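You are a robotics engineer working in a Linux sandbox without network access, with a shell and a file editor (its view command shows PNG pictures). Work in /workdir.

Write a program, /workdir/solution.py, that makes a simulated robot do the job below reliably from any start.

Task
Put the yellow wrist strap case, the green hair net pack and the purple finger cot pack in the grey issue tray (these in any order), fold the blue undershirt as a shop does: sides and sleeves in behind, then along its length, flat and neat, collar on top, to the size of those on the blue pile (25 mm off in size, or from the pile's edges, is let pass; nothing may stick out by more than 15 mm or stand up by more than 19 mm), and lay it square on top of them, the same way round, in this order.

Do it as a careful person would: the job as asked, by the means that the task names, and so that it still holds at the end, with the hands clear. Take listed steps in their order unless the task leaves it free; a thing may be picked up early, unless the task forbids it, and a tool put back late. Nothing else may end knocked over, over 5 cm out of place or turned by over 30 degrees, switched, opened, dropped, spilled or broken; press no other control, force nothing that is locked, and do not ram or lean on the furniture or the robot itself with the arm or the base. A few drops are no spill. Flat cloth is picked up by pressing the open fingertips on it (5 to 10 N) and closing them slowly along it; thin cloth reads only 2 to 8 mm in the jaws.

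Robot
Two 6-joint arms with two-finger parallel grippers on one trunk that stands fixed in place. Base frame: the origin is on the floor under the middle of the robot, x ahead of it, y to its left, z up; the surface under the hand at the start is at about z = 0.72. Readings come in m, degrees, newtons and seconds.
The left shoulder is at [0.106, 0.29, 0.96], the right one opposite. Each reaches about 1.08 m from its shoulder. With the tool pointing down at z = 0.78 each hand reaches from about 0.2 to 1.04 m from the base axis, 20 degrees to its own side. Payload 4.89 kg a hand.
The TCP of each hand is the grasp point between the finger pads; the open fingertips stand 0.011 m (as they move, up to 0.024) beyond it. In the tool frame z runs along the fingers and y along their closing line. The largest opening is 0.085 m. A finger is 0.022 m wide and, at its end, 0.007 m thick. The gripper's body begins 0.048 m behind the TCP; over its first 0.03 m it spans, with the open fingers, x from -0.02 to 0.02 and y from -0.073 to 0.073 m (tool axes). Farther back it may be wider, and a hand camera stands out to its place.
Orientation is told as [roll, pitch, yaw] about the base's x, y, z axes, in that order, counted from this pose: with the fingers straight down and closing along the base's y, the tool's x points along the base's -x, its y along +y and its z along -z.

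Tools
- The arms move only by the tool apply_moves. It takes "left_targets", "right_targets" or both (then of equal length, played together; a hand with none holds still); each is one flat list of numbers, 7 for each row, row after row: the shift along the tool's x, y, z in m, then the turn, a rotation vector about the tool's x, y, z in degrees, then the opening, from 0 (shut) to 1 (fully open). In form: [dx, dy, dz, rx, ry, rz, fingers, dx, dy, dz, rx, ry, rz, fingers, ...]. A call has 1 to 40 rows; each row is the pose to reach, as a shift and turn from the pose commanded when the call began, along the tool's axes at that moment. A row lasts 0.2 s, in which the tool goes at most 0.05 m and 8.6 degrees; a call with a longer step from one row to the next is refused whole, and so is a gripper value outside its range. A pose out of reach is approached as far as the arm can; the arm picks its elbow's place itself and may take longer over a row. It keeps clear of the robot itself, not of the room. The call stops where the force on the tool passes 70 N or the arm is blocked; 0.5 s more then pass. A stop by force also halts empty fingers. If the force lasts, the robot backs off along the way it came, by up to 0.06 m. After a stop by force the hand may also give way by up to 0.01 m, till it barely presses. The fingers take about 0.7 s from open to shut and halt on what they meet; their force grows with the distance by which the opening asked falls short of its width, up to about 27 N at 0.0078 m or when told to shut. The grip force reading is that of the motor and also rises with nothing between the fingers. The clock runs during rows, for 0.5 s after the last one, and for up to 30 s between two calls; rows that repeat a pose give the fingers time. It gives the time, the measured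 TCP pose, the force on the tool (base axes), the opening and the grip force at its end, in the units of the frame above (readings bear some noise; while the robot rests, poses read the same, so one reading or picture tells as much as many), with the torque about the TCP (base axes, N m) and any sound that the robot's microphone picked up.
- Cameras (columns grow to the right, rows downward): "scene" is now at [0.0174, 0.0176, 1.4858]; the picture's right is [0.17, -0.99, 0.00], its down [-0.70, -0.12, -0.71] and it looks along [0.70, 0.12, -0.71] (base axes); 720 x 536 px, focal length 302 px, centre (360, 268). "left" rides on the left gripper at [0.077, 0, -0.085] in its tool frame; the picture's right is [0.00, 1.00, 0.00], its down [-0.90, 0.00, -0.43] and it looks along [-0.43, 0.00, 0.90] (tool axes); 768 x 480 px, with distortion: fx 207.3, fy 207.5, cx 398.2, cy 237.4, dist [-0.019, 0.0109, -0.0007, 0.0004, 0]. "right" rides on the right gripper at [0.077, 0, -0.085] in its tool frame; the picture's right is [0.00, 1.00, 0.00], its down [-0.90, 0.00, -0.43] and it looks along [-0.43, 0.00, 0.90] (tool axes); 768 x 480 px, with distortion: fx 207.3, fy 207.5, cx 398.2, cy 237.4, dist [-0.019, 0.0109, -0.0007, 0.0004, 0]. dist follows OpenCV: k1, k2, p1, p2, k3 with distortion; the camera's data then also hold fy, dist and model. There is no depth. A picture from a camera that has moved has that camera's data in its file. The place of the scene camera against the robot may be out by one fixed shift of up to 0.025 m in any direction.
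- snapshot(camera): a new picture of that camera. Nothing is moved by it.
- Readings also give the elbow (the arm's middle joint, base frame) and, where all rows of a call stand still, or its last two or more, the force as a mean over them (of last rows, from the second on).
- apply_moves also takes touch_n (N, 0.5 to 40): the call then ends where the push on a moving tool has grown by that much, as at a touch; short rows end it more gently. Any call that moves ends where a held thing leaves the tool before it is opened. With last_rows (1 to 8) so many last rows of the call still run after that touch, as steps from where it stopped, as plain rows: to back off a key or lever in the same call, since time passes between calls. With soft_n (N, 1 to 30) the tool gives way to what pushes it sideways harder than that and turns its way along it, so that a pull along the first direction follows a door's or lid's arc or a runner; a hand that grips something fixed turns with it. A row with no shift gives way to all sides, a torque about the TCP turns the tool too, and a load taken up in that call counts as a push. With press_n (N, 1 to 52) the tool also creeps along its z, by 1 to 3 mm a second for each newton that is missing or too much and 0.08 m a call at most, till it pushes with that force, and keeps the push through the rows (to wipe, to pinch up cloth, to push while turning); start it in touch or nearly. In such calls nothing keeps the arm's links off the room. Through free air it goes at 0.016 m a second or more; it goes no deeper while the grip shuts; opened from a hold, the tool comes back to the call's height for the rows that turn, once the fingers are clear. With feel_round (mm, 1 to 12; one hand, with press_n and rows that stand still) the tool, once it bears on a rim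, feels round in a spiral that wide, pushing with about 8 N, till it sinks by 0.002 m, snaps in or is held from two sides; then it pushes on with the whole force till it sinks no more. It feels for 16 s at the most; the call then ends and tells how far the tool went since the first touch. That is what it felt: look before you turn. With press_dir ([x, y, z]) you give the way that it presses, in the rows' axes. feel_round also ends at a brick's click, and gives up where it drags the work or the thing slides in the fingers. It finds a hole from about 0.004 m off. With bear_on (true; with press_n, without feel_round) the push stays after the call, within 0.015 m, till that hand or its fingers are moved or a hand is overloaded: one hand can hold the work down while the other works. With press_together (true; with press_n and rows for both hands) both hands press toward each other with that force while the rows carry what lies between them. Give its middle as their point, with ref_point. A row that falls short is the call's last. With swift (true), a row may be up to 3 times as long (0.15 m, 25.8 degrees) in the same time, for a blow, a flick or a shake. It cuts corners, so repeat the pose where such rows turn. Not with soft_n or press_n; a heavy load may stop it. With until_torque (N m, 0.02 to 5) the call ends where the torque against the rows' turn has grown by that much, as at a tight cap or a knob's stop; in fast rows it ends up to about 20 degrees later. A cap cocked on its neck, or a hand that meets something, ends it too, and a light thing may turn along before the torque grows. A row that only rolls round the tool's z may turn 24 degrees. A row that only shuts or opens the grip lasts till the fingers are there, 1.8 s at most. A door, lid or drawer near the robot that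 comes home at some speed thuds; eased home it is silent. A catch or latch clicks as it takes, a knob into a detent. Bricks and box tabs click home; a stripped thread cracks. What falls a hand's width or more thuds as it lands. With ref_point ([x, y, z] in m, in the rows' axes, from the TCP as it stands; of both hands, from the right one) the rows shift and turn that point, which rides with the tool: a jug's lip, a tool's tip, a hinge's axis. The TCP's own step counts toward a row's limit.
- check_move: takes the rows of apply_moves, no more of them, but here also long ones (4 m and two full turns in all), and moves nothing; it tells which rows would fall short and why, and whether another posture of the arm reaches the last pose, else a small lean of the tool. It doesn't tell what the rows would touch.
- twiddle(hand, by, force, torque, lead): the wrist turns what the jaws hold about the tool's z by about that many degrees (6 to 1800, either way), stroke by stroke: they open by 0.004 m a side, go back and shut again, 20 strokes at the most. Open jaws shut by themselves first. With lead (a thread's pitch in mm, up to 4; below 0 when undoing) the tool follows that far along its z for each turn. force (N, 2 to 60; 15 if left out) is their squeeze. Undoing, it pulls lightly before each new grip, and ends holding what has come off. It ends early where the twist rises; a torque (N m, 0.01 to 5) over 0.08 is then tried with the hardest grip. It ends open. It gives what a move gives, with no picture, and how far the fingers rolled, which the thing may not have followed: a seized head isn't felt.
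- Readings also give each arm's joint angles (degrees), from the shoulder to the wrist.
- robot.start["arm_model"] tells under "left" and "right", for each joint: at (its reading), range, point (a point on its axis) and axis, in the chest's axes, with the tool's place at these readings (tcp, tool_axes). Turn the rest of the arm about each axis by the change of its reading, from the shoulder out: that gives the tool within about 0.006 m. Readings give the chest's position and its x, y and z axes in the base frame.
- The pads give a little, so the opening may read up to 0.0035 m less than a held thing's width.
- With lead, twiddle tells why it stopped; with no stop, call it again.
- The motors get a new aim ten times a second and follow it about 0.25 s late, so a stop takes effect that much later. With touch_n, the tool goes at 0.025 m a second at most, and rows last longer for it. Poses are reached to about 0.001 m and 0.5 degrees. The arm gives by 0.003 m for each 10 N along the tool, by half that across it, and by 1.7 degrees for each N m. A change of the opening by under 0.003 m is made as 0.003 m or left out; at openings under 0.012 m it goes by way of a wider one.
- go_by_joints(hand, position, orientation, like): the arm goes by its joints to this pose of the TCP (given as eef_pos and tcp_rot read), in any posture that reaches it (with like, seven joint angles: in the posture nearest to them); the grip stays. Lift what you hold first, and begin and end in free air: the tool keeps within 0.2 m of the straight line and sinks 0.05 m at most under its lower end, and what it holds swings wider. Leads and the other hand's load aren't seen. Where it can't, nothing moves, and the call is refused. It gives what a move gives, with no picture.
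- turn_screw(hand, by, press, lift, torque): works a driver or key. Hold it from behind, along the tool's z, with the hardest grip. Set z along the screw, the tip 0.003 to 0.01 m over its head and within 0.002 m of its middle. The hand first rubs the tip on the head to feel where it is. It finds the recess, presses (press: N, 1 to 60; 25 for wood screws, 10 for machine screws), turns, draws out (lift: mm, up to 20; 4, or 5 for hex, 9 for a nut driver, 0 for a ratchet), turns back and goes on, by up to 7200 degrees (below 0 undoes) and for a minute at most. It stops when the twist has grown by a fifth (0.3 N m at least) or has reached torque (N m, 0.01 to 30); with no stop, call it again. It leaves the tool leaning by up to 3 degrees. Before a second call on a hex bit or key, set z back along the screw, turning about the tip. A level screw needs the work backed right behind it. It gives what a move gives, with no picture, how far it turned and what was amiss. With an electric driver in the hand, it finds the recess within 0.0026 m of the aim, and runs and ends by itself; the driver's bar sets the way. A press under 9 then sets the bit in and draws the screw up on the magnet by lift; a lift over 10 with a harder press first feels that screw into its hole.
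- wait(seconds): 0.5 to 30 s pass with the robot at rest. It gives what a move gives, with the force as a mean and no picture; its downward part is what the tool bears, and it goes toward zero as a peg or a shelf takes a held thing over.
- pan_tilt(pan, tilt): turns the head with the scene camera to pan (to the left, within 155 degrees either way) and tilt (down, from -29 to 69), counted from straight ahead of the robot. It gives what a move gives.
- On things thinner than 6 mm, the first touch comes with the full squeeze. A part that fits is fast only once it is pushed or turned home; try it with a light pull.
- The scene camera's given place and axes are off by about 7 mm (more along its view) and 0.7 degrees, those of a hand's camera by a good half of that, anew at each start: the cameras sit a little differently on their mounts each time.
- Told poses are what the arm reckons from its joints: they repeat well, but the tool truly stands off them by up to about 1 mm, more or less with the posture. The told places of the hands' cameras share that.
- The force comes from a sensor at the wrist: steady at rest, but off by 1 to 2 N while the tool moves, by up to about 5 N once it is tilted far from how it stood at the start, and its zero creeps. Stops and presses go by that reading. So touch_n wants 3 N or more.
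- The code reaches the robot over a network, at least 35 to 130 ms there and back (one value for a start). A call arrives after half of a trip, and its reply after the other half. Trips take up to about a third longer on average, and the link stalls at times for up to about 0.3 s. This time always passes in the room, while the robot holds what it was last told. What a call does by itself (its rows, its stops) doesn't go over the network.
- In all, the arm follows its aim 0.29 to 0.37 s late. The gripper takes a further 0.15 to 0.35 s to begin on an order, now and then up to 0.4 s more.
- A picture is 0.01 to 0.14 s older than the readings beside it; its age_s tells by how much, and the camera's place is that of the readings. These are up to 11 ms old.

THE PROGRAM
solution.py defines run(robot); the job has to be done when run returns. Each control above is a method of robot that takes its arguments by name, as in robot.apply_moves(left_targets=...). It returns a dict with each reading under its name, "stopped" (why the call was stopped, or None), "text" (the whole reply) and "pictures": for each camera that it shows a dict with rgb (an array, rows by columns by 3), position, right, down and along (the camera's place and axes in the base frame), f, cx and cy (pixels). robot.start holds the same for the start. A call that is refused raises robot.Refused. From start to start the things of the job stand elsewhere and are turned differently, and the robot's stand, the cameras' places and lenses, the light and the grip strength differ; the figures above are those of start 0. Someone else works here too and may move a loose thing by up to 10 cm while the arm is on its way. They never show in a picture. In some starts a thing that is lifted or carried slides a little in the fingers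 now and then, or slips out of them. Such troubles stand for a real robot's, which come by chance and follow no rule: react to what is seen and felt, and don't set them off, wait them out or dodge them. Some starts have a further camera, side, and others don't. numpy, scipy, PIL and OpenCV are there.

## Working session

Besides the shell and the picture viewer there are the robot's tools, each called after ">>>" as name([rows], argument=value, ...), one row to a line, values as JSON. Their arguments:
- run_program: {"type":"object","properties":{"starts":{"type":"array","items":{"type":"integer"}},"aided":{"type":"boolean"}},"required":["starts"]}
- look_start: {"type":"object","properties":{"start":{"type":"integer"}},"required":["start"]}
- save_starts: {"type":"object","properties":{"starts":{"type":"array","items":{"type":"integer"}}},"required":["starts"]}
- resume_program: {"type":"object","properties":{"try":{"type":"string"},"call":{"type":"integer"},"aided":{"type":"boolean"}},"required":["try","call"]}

Start 0 reads:
time_s: 0.0
left_eef_pos: [0.4995, 0.4338, 1.0139]
left_tcp_rot: [0.0, 0.0, 0.1]
left_wrist_force: [0.0, 0.0, 0.0]
left_moment: [0.0, 0.0, 0.0]
left_gripper_width: 0.0851
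left_finger_force: 0.1
left_joint angles: [-19.6, -7.2, 0.0, 115.9, 108.7, 90.0, -19.5]
left_elbow: [0.013, 0.3961, 1.382]
right_eef_pos: [0.5429, -0.1386, 1.0646]
right_tcp_rot: [0.0, -0.1, -0.1]
right_wrist_force: [0.0, 0.0, 0.0]
right_moment: [0.0, 0.0, 0.0]
right_gripper_width: 0.0851
right_finger_force: 0.0
right_joint angles: [16.4, 7.8, 0.0, 93.2, 101.1, 90.0, 16.4]
right_elbow: [0.1131, -0.3969, 1.3808]
chest position: [0.0002, 0.0, 0.9601]
chest axes: [[1.0, -0.0004, 0.0], [0.0004, 1.0, 0.0], [0.0, 0.0, 1.0]]
head pan, tilt: [9.7, 44.9]
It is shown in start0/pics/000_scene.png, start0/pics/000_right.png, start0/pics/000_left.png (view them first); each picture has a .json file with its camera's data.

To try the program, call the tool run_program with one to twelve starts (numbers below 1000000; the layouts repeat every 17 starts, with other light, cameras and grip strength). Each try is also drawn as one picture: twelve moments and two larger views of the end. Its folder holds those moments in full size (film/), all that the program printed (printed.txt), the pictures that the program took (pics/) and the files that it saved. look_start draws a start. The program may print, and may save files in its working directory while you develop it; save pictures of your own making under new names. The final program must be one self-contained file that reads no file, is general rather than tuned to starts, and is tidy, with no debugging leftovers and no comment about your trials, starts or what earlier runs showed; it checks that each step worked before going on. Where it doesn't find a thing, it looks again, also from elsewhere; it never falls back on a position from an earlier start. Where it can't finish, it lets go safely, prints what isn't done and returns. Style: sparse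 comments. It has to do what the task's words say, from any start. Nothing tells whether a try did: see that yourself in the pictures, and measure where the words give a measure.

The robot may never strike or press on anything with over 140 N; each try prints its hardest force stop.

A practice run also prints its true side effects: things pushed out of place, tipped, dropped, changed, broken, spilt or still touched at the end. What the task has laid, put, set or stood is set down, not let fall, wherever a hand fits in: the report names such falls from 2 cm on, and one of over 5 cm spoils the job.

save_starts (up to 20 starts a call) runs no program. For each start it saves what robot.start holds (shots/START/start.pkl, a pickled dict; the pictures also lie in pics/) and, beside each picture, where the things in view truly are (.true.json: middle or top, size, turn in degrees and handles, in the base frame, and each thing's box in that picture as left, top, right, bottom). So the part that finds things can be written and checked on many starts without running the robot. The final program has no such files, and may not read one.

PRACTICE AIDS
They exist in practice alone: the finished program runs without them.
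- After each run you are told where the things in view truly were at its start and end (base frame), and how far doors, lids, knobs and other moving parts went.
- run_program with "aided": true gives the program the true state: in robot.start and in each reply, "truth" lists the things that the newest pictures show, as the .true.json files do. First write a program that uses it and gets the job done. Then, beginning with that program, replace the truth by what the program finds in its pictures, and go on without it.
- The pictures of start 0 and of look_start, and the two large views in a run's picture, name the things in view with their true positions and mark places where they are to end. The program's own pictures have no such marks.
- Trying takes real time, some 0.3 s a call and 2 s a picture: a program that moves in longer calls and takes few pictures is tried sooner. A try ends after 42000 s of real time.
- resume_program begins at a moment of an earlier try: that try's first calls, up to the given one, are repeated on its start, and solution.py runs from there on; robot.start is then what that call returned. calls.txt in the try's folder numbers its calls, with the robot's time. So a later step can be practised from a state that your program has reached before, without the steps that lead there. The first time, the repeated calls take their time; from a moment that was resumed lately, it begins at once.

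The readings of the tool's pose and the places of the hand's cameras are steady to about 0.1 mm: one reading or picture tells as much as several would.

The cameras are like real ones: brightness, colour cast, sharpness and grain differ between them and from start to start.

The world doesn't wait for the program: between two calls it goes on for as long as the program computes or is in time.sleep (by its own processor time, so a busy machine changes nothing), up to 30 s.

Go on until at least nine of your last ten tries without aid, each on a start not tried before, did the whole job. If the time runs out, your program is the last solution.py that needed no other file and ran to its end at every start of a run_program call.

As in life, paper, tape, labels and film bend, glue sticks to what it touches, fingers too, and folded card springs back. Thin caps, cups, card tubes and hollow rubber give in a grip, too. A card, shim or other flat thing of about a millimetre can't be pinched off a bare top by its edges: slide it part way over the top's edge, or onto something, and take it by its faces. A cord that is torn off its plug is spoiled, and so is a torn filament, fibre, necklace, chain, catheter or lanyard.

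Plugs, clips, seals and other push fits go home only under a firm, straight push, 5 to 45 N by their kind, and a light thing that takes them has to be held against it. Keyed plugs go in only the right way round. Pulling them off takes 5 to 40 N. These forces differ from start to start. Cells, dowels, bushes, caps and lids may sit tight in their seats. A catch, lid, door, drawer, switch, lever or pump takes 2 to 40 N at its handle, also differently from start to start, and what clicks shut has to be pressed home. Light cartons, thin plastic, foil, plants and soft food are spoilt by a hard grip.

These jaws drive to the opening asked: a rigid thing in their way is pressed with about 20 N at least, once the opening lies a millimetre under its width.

```bash
cd /workdir && ls -laR . | head -50 && cat start0/pics/*.json; nproc; free -g; python3 -c "import cv2, scipy, numpy; print(cv2.__version__, scipy.__version__, numpy.__version__)"; python3 --version
```

```text
.:
total 16
drwxr-xr-x  4 agent agent 4096 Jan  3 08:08 .
drwxr-xr-x 22 root  root  4096 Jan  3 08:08 ..
drwxr-xr-x  2 agent agent 4096 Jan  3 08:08 pics
drwxr-xr-x  3 agent agent 4096 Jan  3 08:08 start0

./pics:
total 8
drwxr-xr-x 2 agent agent 4096 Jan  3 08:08 .
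drwxr-xr-x 4 agent agent 4096 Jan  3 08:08 ..

./start0:
total 12
drwxr-xr-x 3 agent agent 4096 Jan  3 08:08 .
drwxr-xr-x 4 agent agent 4096 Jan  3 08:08 ..
drwxr-xr-x 2 agent agent 4096 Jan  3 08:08 pics

./start0/pics:
total 1424
drwxr-xr-x 2 agent agent   4096 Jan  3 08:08 .
drwxr-xr-x 3 agent agent   4096 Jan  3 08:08 ..
-rw-r--r-- 1 agent agent    273 Jan  1  1970 000_left.json
-rw-r--r-- 1 agent agent 453660 Jan  1  1970 000_left.png
-rw-r--r-- 1 agent agent    271 Jan  1  1970 000_right.json
-rw-r--r-- 1 agent agent 448918 Jan  1  1970 000_right.png
-rw-r--r-- 1 agent agent    198 Jan  1  1970 000_scene.json
-rw-r--r-- 1 agent agent 530746 Jan  1  1970 000_scene.png
{"position": [0.4221, 0.4343, 1.0996], "right": [-0.003, 1.0, -0.0014], "down": [0.9024, 0.0034, 0.4308], "along": [0.4308, 0.0001, -0.9024], "f": 207.3, "cx": 398.2, "cy": 237.4, "fy": 207.5, "dist": [-0.019, 0.0109, -0.0007, 0.0004, 0], "model": "radial", "age_s": 0.035}{"position": [0.4649, -0.1386, 1.1496], "right": [-0.0007, 1.0, -0.0004], "down": [0.902, 0.0008, 0.4318], "along": [0.4318, -0.0, -0.902], "f": 207.3, "cx": 398.2, "cy": 237.4, "fy": 207.5, "dist": [-0.019, 0.0109, -0.0007, 0.0004, 0], "model": "radial", "age_s": 0.027}{"position": [0.0174, 0.0176, 1.4858], "right": [0.1677, -0.9858, 0.0], "down": [-0.6956, -0.1184, -0.7086], "along": [0.6985, 0.1188, -0.7056], "f": 301.6, "cx": 360.0, "cy": 268.0, "age_s": 0.038}2
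               total        used        free      shared  buff/cache   available
Mem:               3           0           3           0           0           3
Swap:              0           0           0
4.12.0 1.16.1 2.3.5
Python 3.13.15
```

View /workdir/start0/pics/000_scene.png

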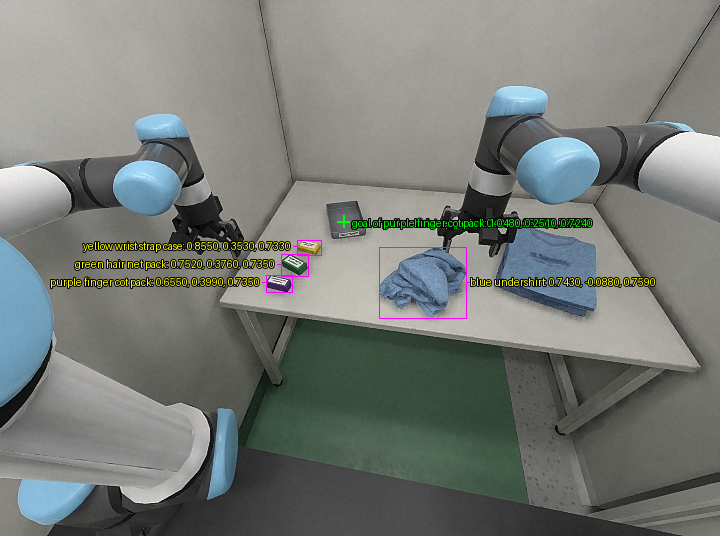

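View /workdir/start0/pics/000_right.png

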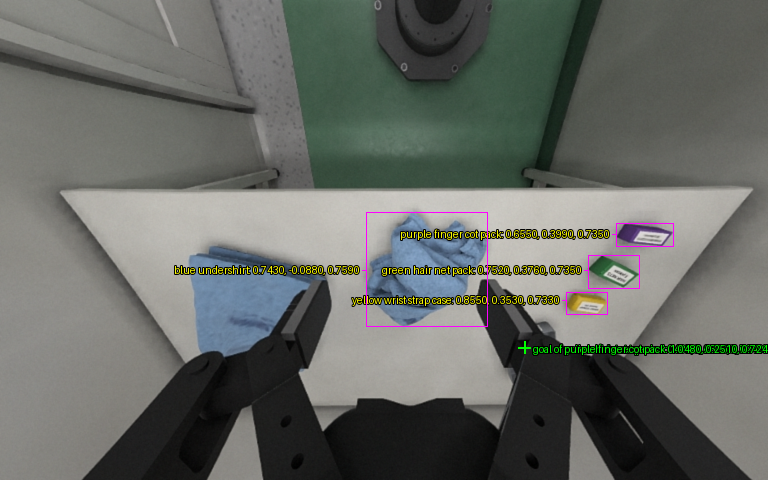

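View /workdir/start0/pics/000_left.png

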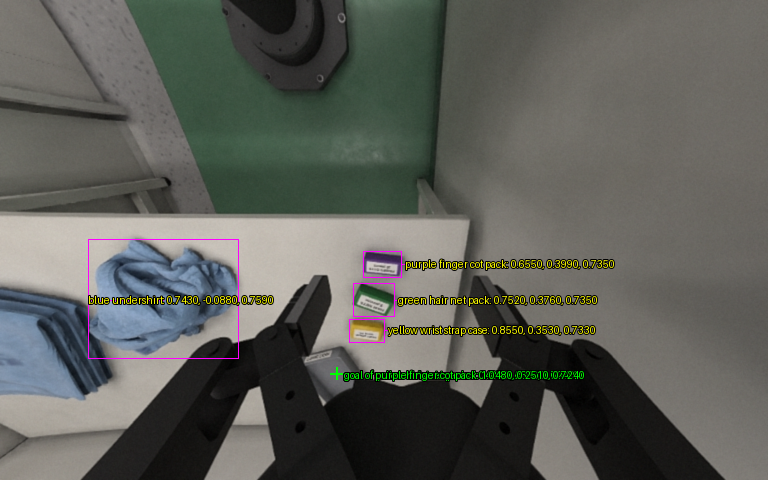

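>>> save_starts(starts=[0,1,2,3,4,5,6,7,8,9,10,11,12,13,14,15,16])

```text
shots/0: start.pkl, pics/000_scene.true.json, pics/000_right.true.json, pics/000_left.true.json
shots/1: start.pkl, pics/000_scene.true.json, pics/000_right.true.json, pics/000_left.true.json
shots/2: start.pkl, pics/000_scene.true.json, pics/000_right.true.json, pics/000_left.true.json
shots/3: start.pkl, pics/000_scene.true.json, pics/000_right.true.json, pics/000_left.true.json
shots/4: start.pkl, pics/000_scene.true.json, pics/000_right.true.json, pics/000_left.true.json
shots/5: start.pkl, pics/000_scene.true.json, pics/000_right.true.json, pics/000_left.true.json
shots/6: start.pkl, pics/000_scene.true.json, pics/000_right.true.json, pics/000_left.true.json
shots/7: start.pkl, pics/000_scene.true.json, pics/000_right.true.json, pics/000_left.true.json
shots/8: start.pkl, pics/000_scene.true.json, pics/000_right.true.json, pics/000_left.true.json
shots/9: start.pkl, pics/000_scene.true.json, pics/000_right.true.json, pics/000_left.true.json
shots/10: start.pkl, pics/000_scene.true.json, pics/000_right.true.json, pics/000_left.true.json
shots/11: start.pkl, pics/000_scene.true.json, pics/000_right.true.json, pics/000_left.true.json
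shots/12: start.pkl, pics/000_scene.true.json, pics/000_right.true.json, pics/000_left.true.json
shots/13: start.pkl, pics/000_scene.true.json, pics/000_right.true.json, pics/000_left.true.json
shots/14: start.pkl, pics/000_scene.true.json, pics/000_right.true.json, pics/000_left.true.json
shots/15: start.pkl, pics/000_scene.true.json, pics/000_right.true.json, pics/000_left.true.json
shots/16: start.pkl, pics/000_scene.true.json, pics/000_right.true.json, pics/000_left.true.json
```

```bash
cd /workdir && ls shots/*/pics | head -40; cat shots/0/pics/000_scene.true.json; python3 -c "
import pickle,pprint
d=pickle.load(open('shots/0/start.pkl','rb'))
for k,v in d.items():
    if k=='pictures':
        for c,p in v.items(): print(c,{a:(b if a!='rgb' else b.shape) for a,b in p.items()})
    else: print(k, v)
"; pip list 2>/dev/null; which gcc g++ cc clang
```

```text
shots/0/pics:
000_left.json
000_left.png
000_left.true.json
000_right.json
000_right.png
000_right.true.json
000_scene.json
000_scene.png
000_scene.true.json

shots/1/pics:
000_left.json
000_left.png
000_left.true.json
000_right.json
000_right.png
000_right.true.json
000_scene.json
000_scene.png
000_scene.true.json

shots/10/pics:
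000_left.json
000_left.png
000_left.true.json
000_right.json
000_right.png
000_right.true.json
000_scene.json
000_scene.png
000_scene.true.json

shots/11/pics:
000_left.json
000_left.png
000_left.true.json
000_right.json
000_right.png
000_right.true.json
{"time_s": 0.0, "things": [{"name": "yellow wrist strap case", "centre": [0.855, 0.353, 0.733], "size": [0.08, 0.048, 0.026], "yaw": -100.0, "tilt": 0, "foot_top_z": [0.72, 0.746], "box": [297, 240, 321, 255]}, {"name": "tray", "top": [1.048, 0.251, 0.724], "size": [0.134, 0.204], "yaw": -70.0}, {"name": "green hair net pack", "centre": [0.752, 0.376, 0.735], "size": [0.084, 0.044, 0.03], "yaw": -115.0, "tilt": 0, "foot_top_z": [0.72, 0.75], "box": [281, 254, 308, 276]}, {"name": "purple finger cot pack", "centre": [0.655, 0.399, 0.735], "size": [0.076, 0.034, 0.03], "yaw": -97.0, "tilt": 0, "foot_top_z": [0.72, 0.75], "box": [266, 275, 292, 292]}, {"name": "blue undershirt", "centre": [0.743, -0.088, 0.759], "corners": [[0.767, -0.213, 0.766], [0.885, -0.113, 0.723], [0.666, 0.057, 0.733], [0.603, -0.113, 0.725]], "top_z": 0.832, "own_corners": [[0.633, -0.015, 0.722], [0.703, -0.058, 0.722], [0.714, -0.151, 0.721], [0.696, 0.049, 0.721]], "lies_open": 0.14, "neck": [0.858, -0.127, 0.722], "box": [379, 247, 466, 318]}]}stopped None
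text time_s: 0.0
left_eef_pos: [0.4995, 0.4338, 1.0139]
left_tcp_rot: [0.0, 0.0, 0.1]
left_wrist_force: [0.0, 0.0, 0.0]
left_moment: [0.0, 0.0, 0.0]
left_gripper_width: 0.0851
left_finger_force: 0.1
left_joint angles: [-19.6, -7.2, 0.0, 115.9, 108.7, 90.0, -19.5]
left_elbow: [0.013, 0.3961, 1.382]
right_eef_pos: [0.5429, -0.1386, 1.0646]
right_tcp_rot: [0.0, -0.1, -0.1]
right_wrist_force: [0.0, 0.0, 0.0]
right_moment: [0.0, 0.0, 0.0]
right_gripper_width: 0.0851
right_finger_force: 0.0
right_joint angles: [16.4, 7.8, 0.0, 93.2, 101.1, 90.0, 16.4]
right_elbow: [0.1131, -0.3969, 1.3808]
chest position: [0.0002, 0.0, 0.9601]
chest axes: [[1.0, -0.0004, 0.0], [0.0004, 1.0, 0.0], [0.0, 0.0, 1.0]]
head pan, tilt: [9.7, 44.9]
time_s 0.0
left_eef_pos [0.4995, 0.4338, 1.0139]
left_tcp_rot [0.0, 0.0, 0.1]
left_wrist_force [0.0, 0.0, 0.0]
left_moment [0.0, 0.0, 0.0]
left_gripper_width 0.0851
left_finger_force 0.1
left_joint angles [-19.6, -7.2, 0.0, 115.9, 108.7, 90.0, -19.5]
left_elbow [0.013, 0.3961, 1.382]
right_eef_pos [0.5429, -0.1386, 1.0646]
right_tcp_rot [0.0, -0.1, -0.1]
right_wrist_force [0.0, 0.0, 0.0]
right_moment [0.0, 0.0, 0.0]
right_gripper_width 0.0851
right_finger_force 0.0
right_joint angles [16.4, 7.8, 0.0, 93.2, 101.1, 90.0, 16.4]
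right_elbow [0.1131, -0.3969, 1.3808]
chest position [0.0002, 0.0, 0.9601]
chest axes [[1.0, -0.0004, 0.0], [0.0004, 1.0, 0.0], [0.0, 0.0, 1.0]]
head pan, tilt [9.7, 44.9]
scene {'position': array([0.0174, 0.0176, 1.4858]), 'right': array([ 0.1677, -0.9858,  0.    ]), 'down': array([-0.6956, -0.1184, -0.7086]), 'along': array([ 0.6985,  0.1188, -0.7056]), 'f': 301.6, 'cx': 360.0, 'cy': 268.0, 'age_s': 0.038, 'rgb': (536, 720, 3)}
right {'position': array([ 0.4649, -0.1386,  1.1496]), 'right': array([-7.e-04,  1.e+00, -4.e-04]), 'down': array([9.020e-01, 8.000e-04, 4.318e-01]), 'along': array([ 0.4318, -0.    , -0.902 ]), 'f': 207.3, 'cx': 398.2, 'cy': 237.4, 'fy': 207.5, 'dist': array([-0.019 ,  0.0109, -0.0007,  0.0004,  0.    ]), 'model': 'radial', 'age_s': 0.027, 'rgb': (480, 768, 3)}
left {'position': array([0.4221, 0.4343, 1.0996]), 'right': array([-0.003 ,  1.    , -0.0014]), 'down': array([0.9024, 0.0034, 0.4308]), 'along': array([ 4.308e-01,  1.000e-04, -9.024e-01]), 'f': 207.3, 'cx': 398.2, 'cy': 237.4, 'fy': 207.5, 'dist': array([-0.019 ,  0.0109, -0.0007,  0.0004,  0.    ]), 'model': 'radial', 'age_s': 0.035, 'rgb': (480, 768, 3)}
arm_model {'left': {'at': [-19.59, -7.15, 0.0, 115.85, 108.73, 89.98, -19.5], 'range': [[-170.0, 170.0], [-95.0, 112.0], [0.0, 0.0], [2.0, 164.0], [-66.0, 273.0], [-170.0, 170.0], [-175.0, 175.0]], 'point': [[0.06, 0.42, 0.0], [0.1063, 0.29, 0.0], [0.1063, 0.29, 0.0], [0.0125, 0.3957, 0.4217], [0.3623, 0.5202, 0.296], [0.4049, 0.4005, 0.296], [0.4991, 0.434, 0.1961]], 'axis': [[0.0, 0.0, -1.0], [-0.3354, 0.9421, 0.0], [0.0, 0.0, 0.0], [-0.3354, 0.9421, 0.0], [0.3354, -0.9421, 0.0], [0.9421, 0.3354, 0.0005], [-0.0006, 0.0002, 1.0]], 'slides': [False, False, False, False, False, False, False], 'tcp': [0.4992, 0.434, 0.054], 'tool_axes':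 [[-1.0, -0.0017, -0.0006], [-0.0017, 1.0, -0.0002], [0.0006, -0.0002, -1.0]]}, 'right': {'at': [16.37, 7.79, 0.0, 93.18, 101.05, 89.98, 16.41], 'range': [[-170.0, 170.0], [-95.0, 112.0], [0.0, 0.0], [2.0, 164.0], [-66.0, 273.0], [-170.0, 170.0], [-175.0, 175.0]], 'point': [[0.06, -0.42, 0.0], [0.0211, -0.2876, 0.0], [0.0211, -0.2876, 0.0], [0.1133, -0.397, 0.4211], [0.4825, -0.2886, 0.3465], [0.4467, -0.1667, 0.3465], [0.5428, -0.1385, 0.2466]], 'axis': [[0.0, 0.0, 1.0], [-0.2819, 0.9595, 0.0], [0.0, 0.0, 0.0], [-0.2819, 0.9595, 0.0], [0.2819, -0.9595, 0.0], [-0.9595, -0.2819, -0.0014], [0.0013, 0.0007, -1.0]], 'slides': [False, False, False, False, False, False, False], 'tcp': [0.543, -0.1384, 0.1046], 'tool_axes': [[-1.0, 0.0006, -0.0013], [0.0006, 1.0, 0.0007], [0.0013, 0.0007, -1.0]]}}which: no gcc in (/usr/local/sbin:/usr/local/bin:/usr/sbin:/usr/bin:/sbin:/bin)
which: no g++ in (/usr/local/sbin:/usr/local/bin:/usr/sbin:/usr/bin:/sbin:/bin)
which: no cc in (/usr/local/sbin:/usr/local/bin:/usr/sbin:/usr/bin:/sbin:/bin)
which: no clang in (/usr/local/sbin:/usr/local/bin:/usr/sbin:/usr/bin:/sbin:/bin)
```

```bash
cd /workdir && mkdir -p v && python3 -c "
import cv2,numpy as np
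ims=[cv2.imread(f'shots/{i}/pics/000_scene.png') for i in range(17)]
print([i.shape for i in ims])
for i,im in enumerate(ims): cv2.putText(im,str(i),(10,30),0,1,(0,0,255),2)
ims.append(ims[0]*0)
for k in range(3):
    s=ims[k*6:k*6+6]
    cv2.imwrite(f'v/m{k}.png',np.vstack([np.hstack(s[:3]),np.hstack(s[3:])]))
"
```

```text
[(536, 720, 3), (536, 720, 3), (536, 720, 3), (536, 720, 3), (536, 720, 3), (536, 720, 3), (536, 720, 3), (536, 720, 3), (536, 720, 3), (536, 720, 3), (536, 720, 3), (536, 720, 3), (536, 720, 3), (536, 720, 3), (536, 720, 3), (536, 720, 3), (536, 720, 3)]
```

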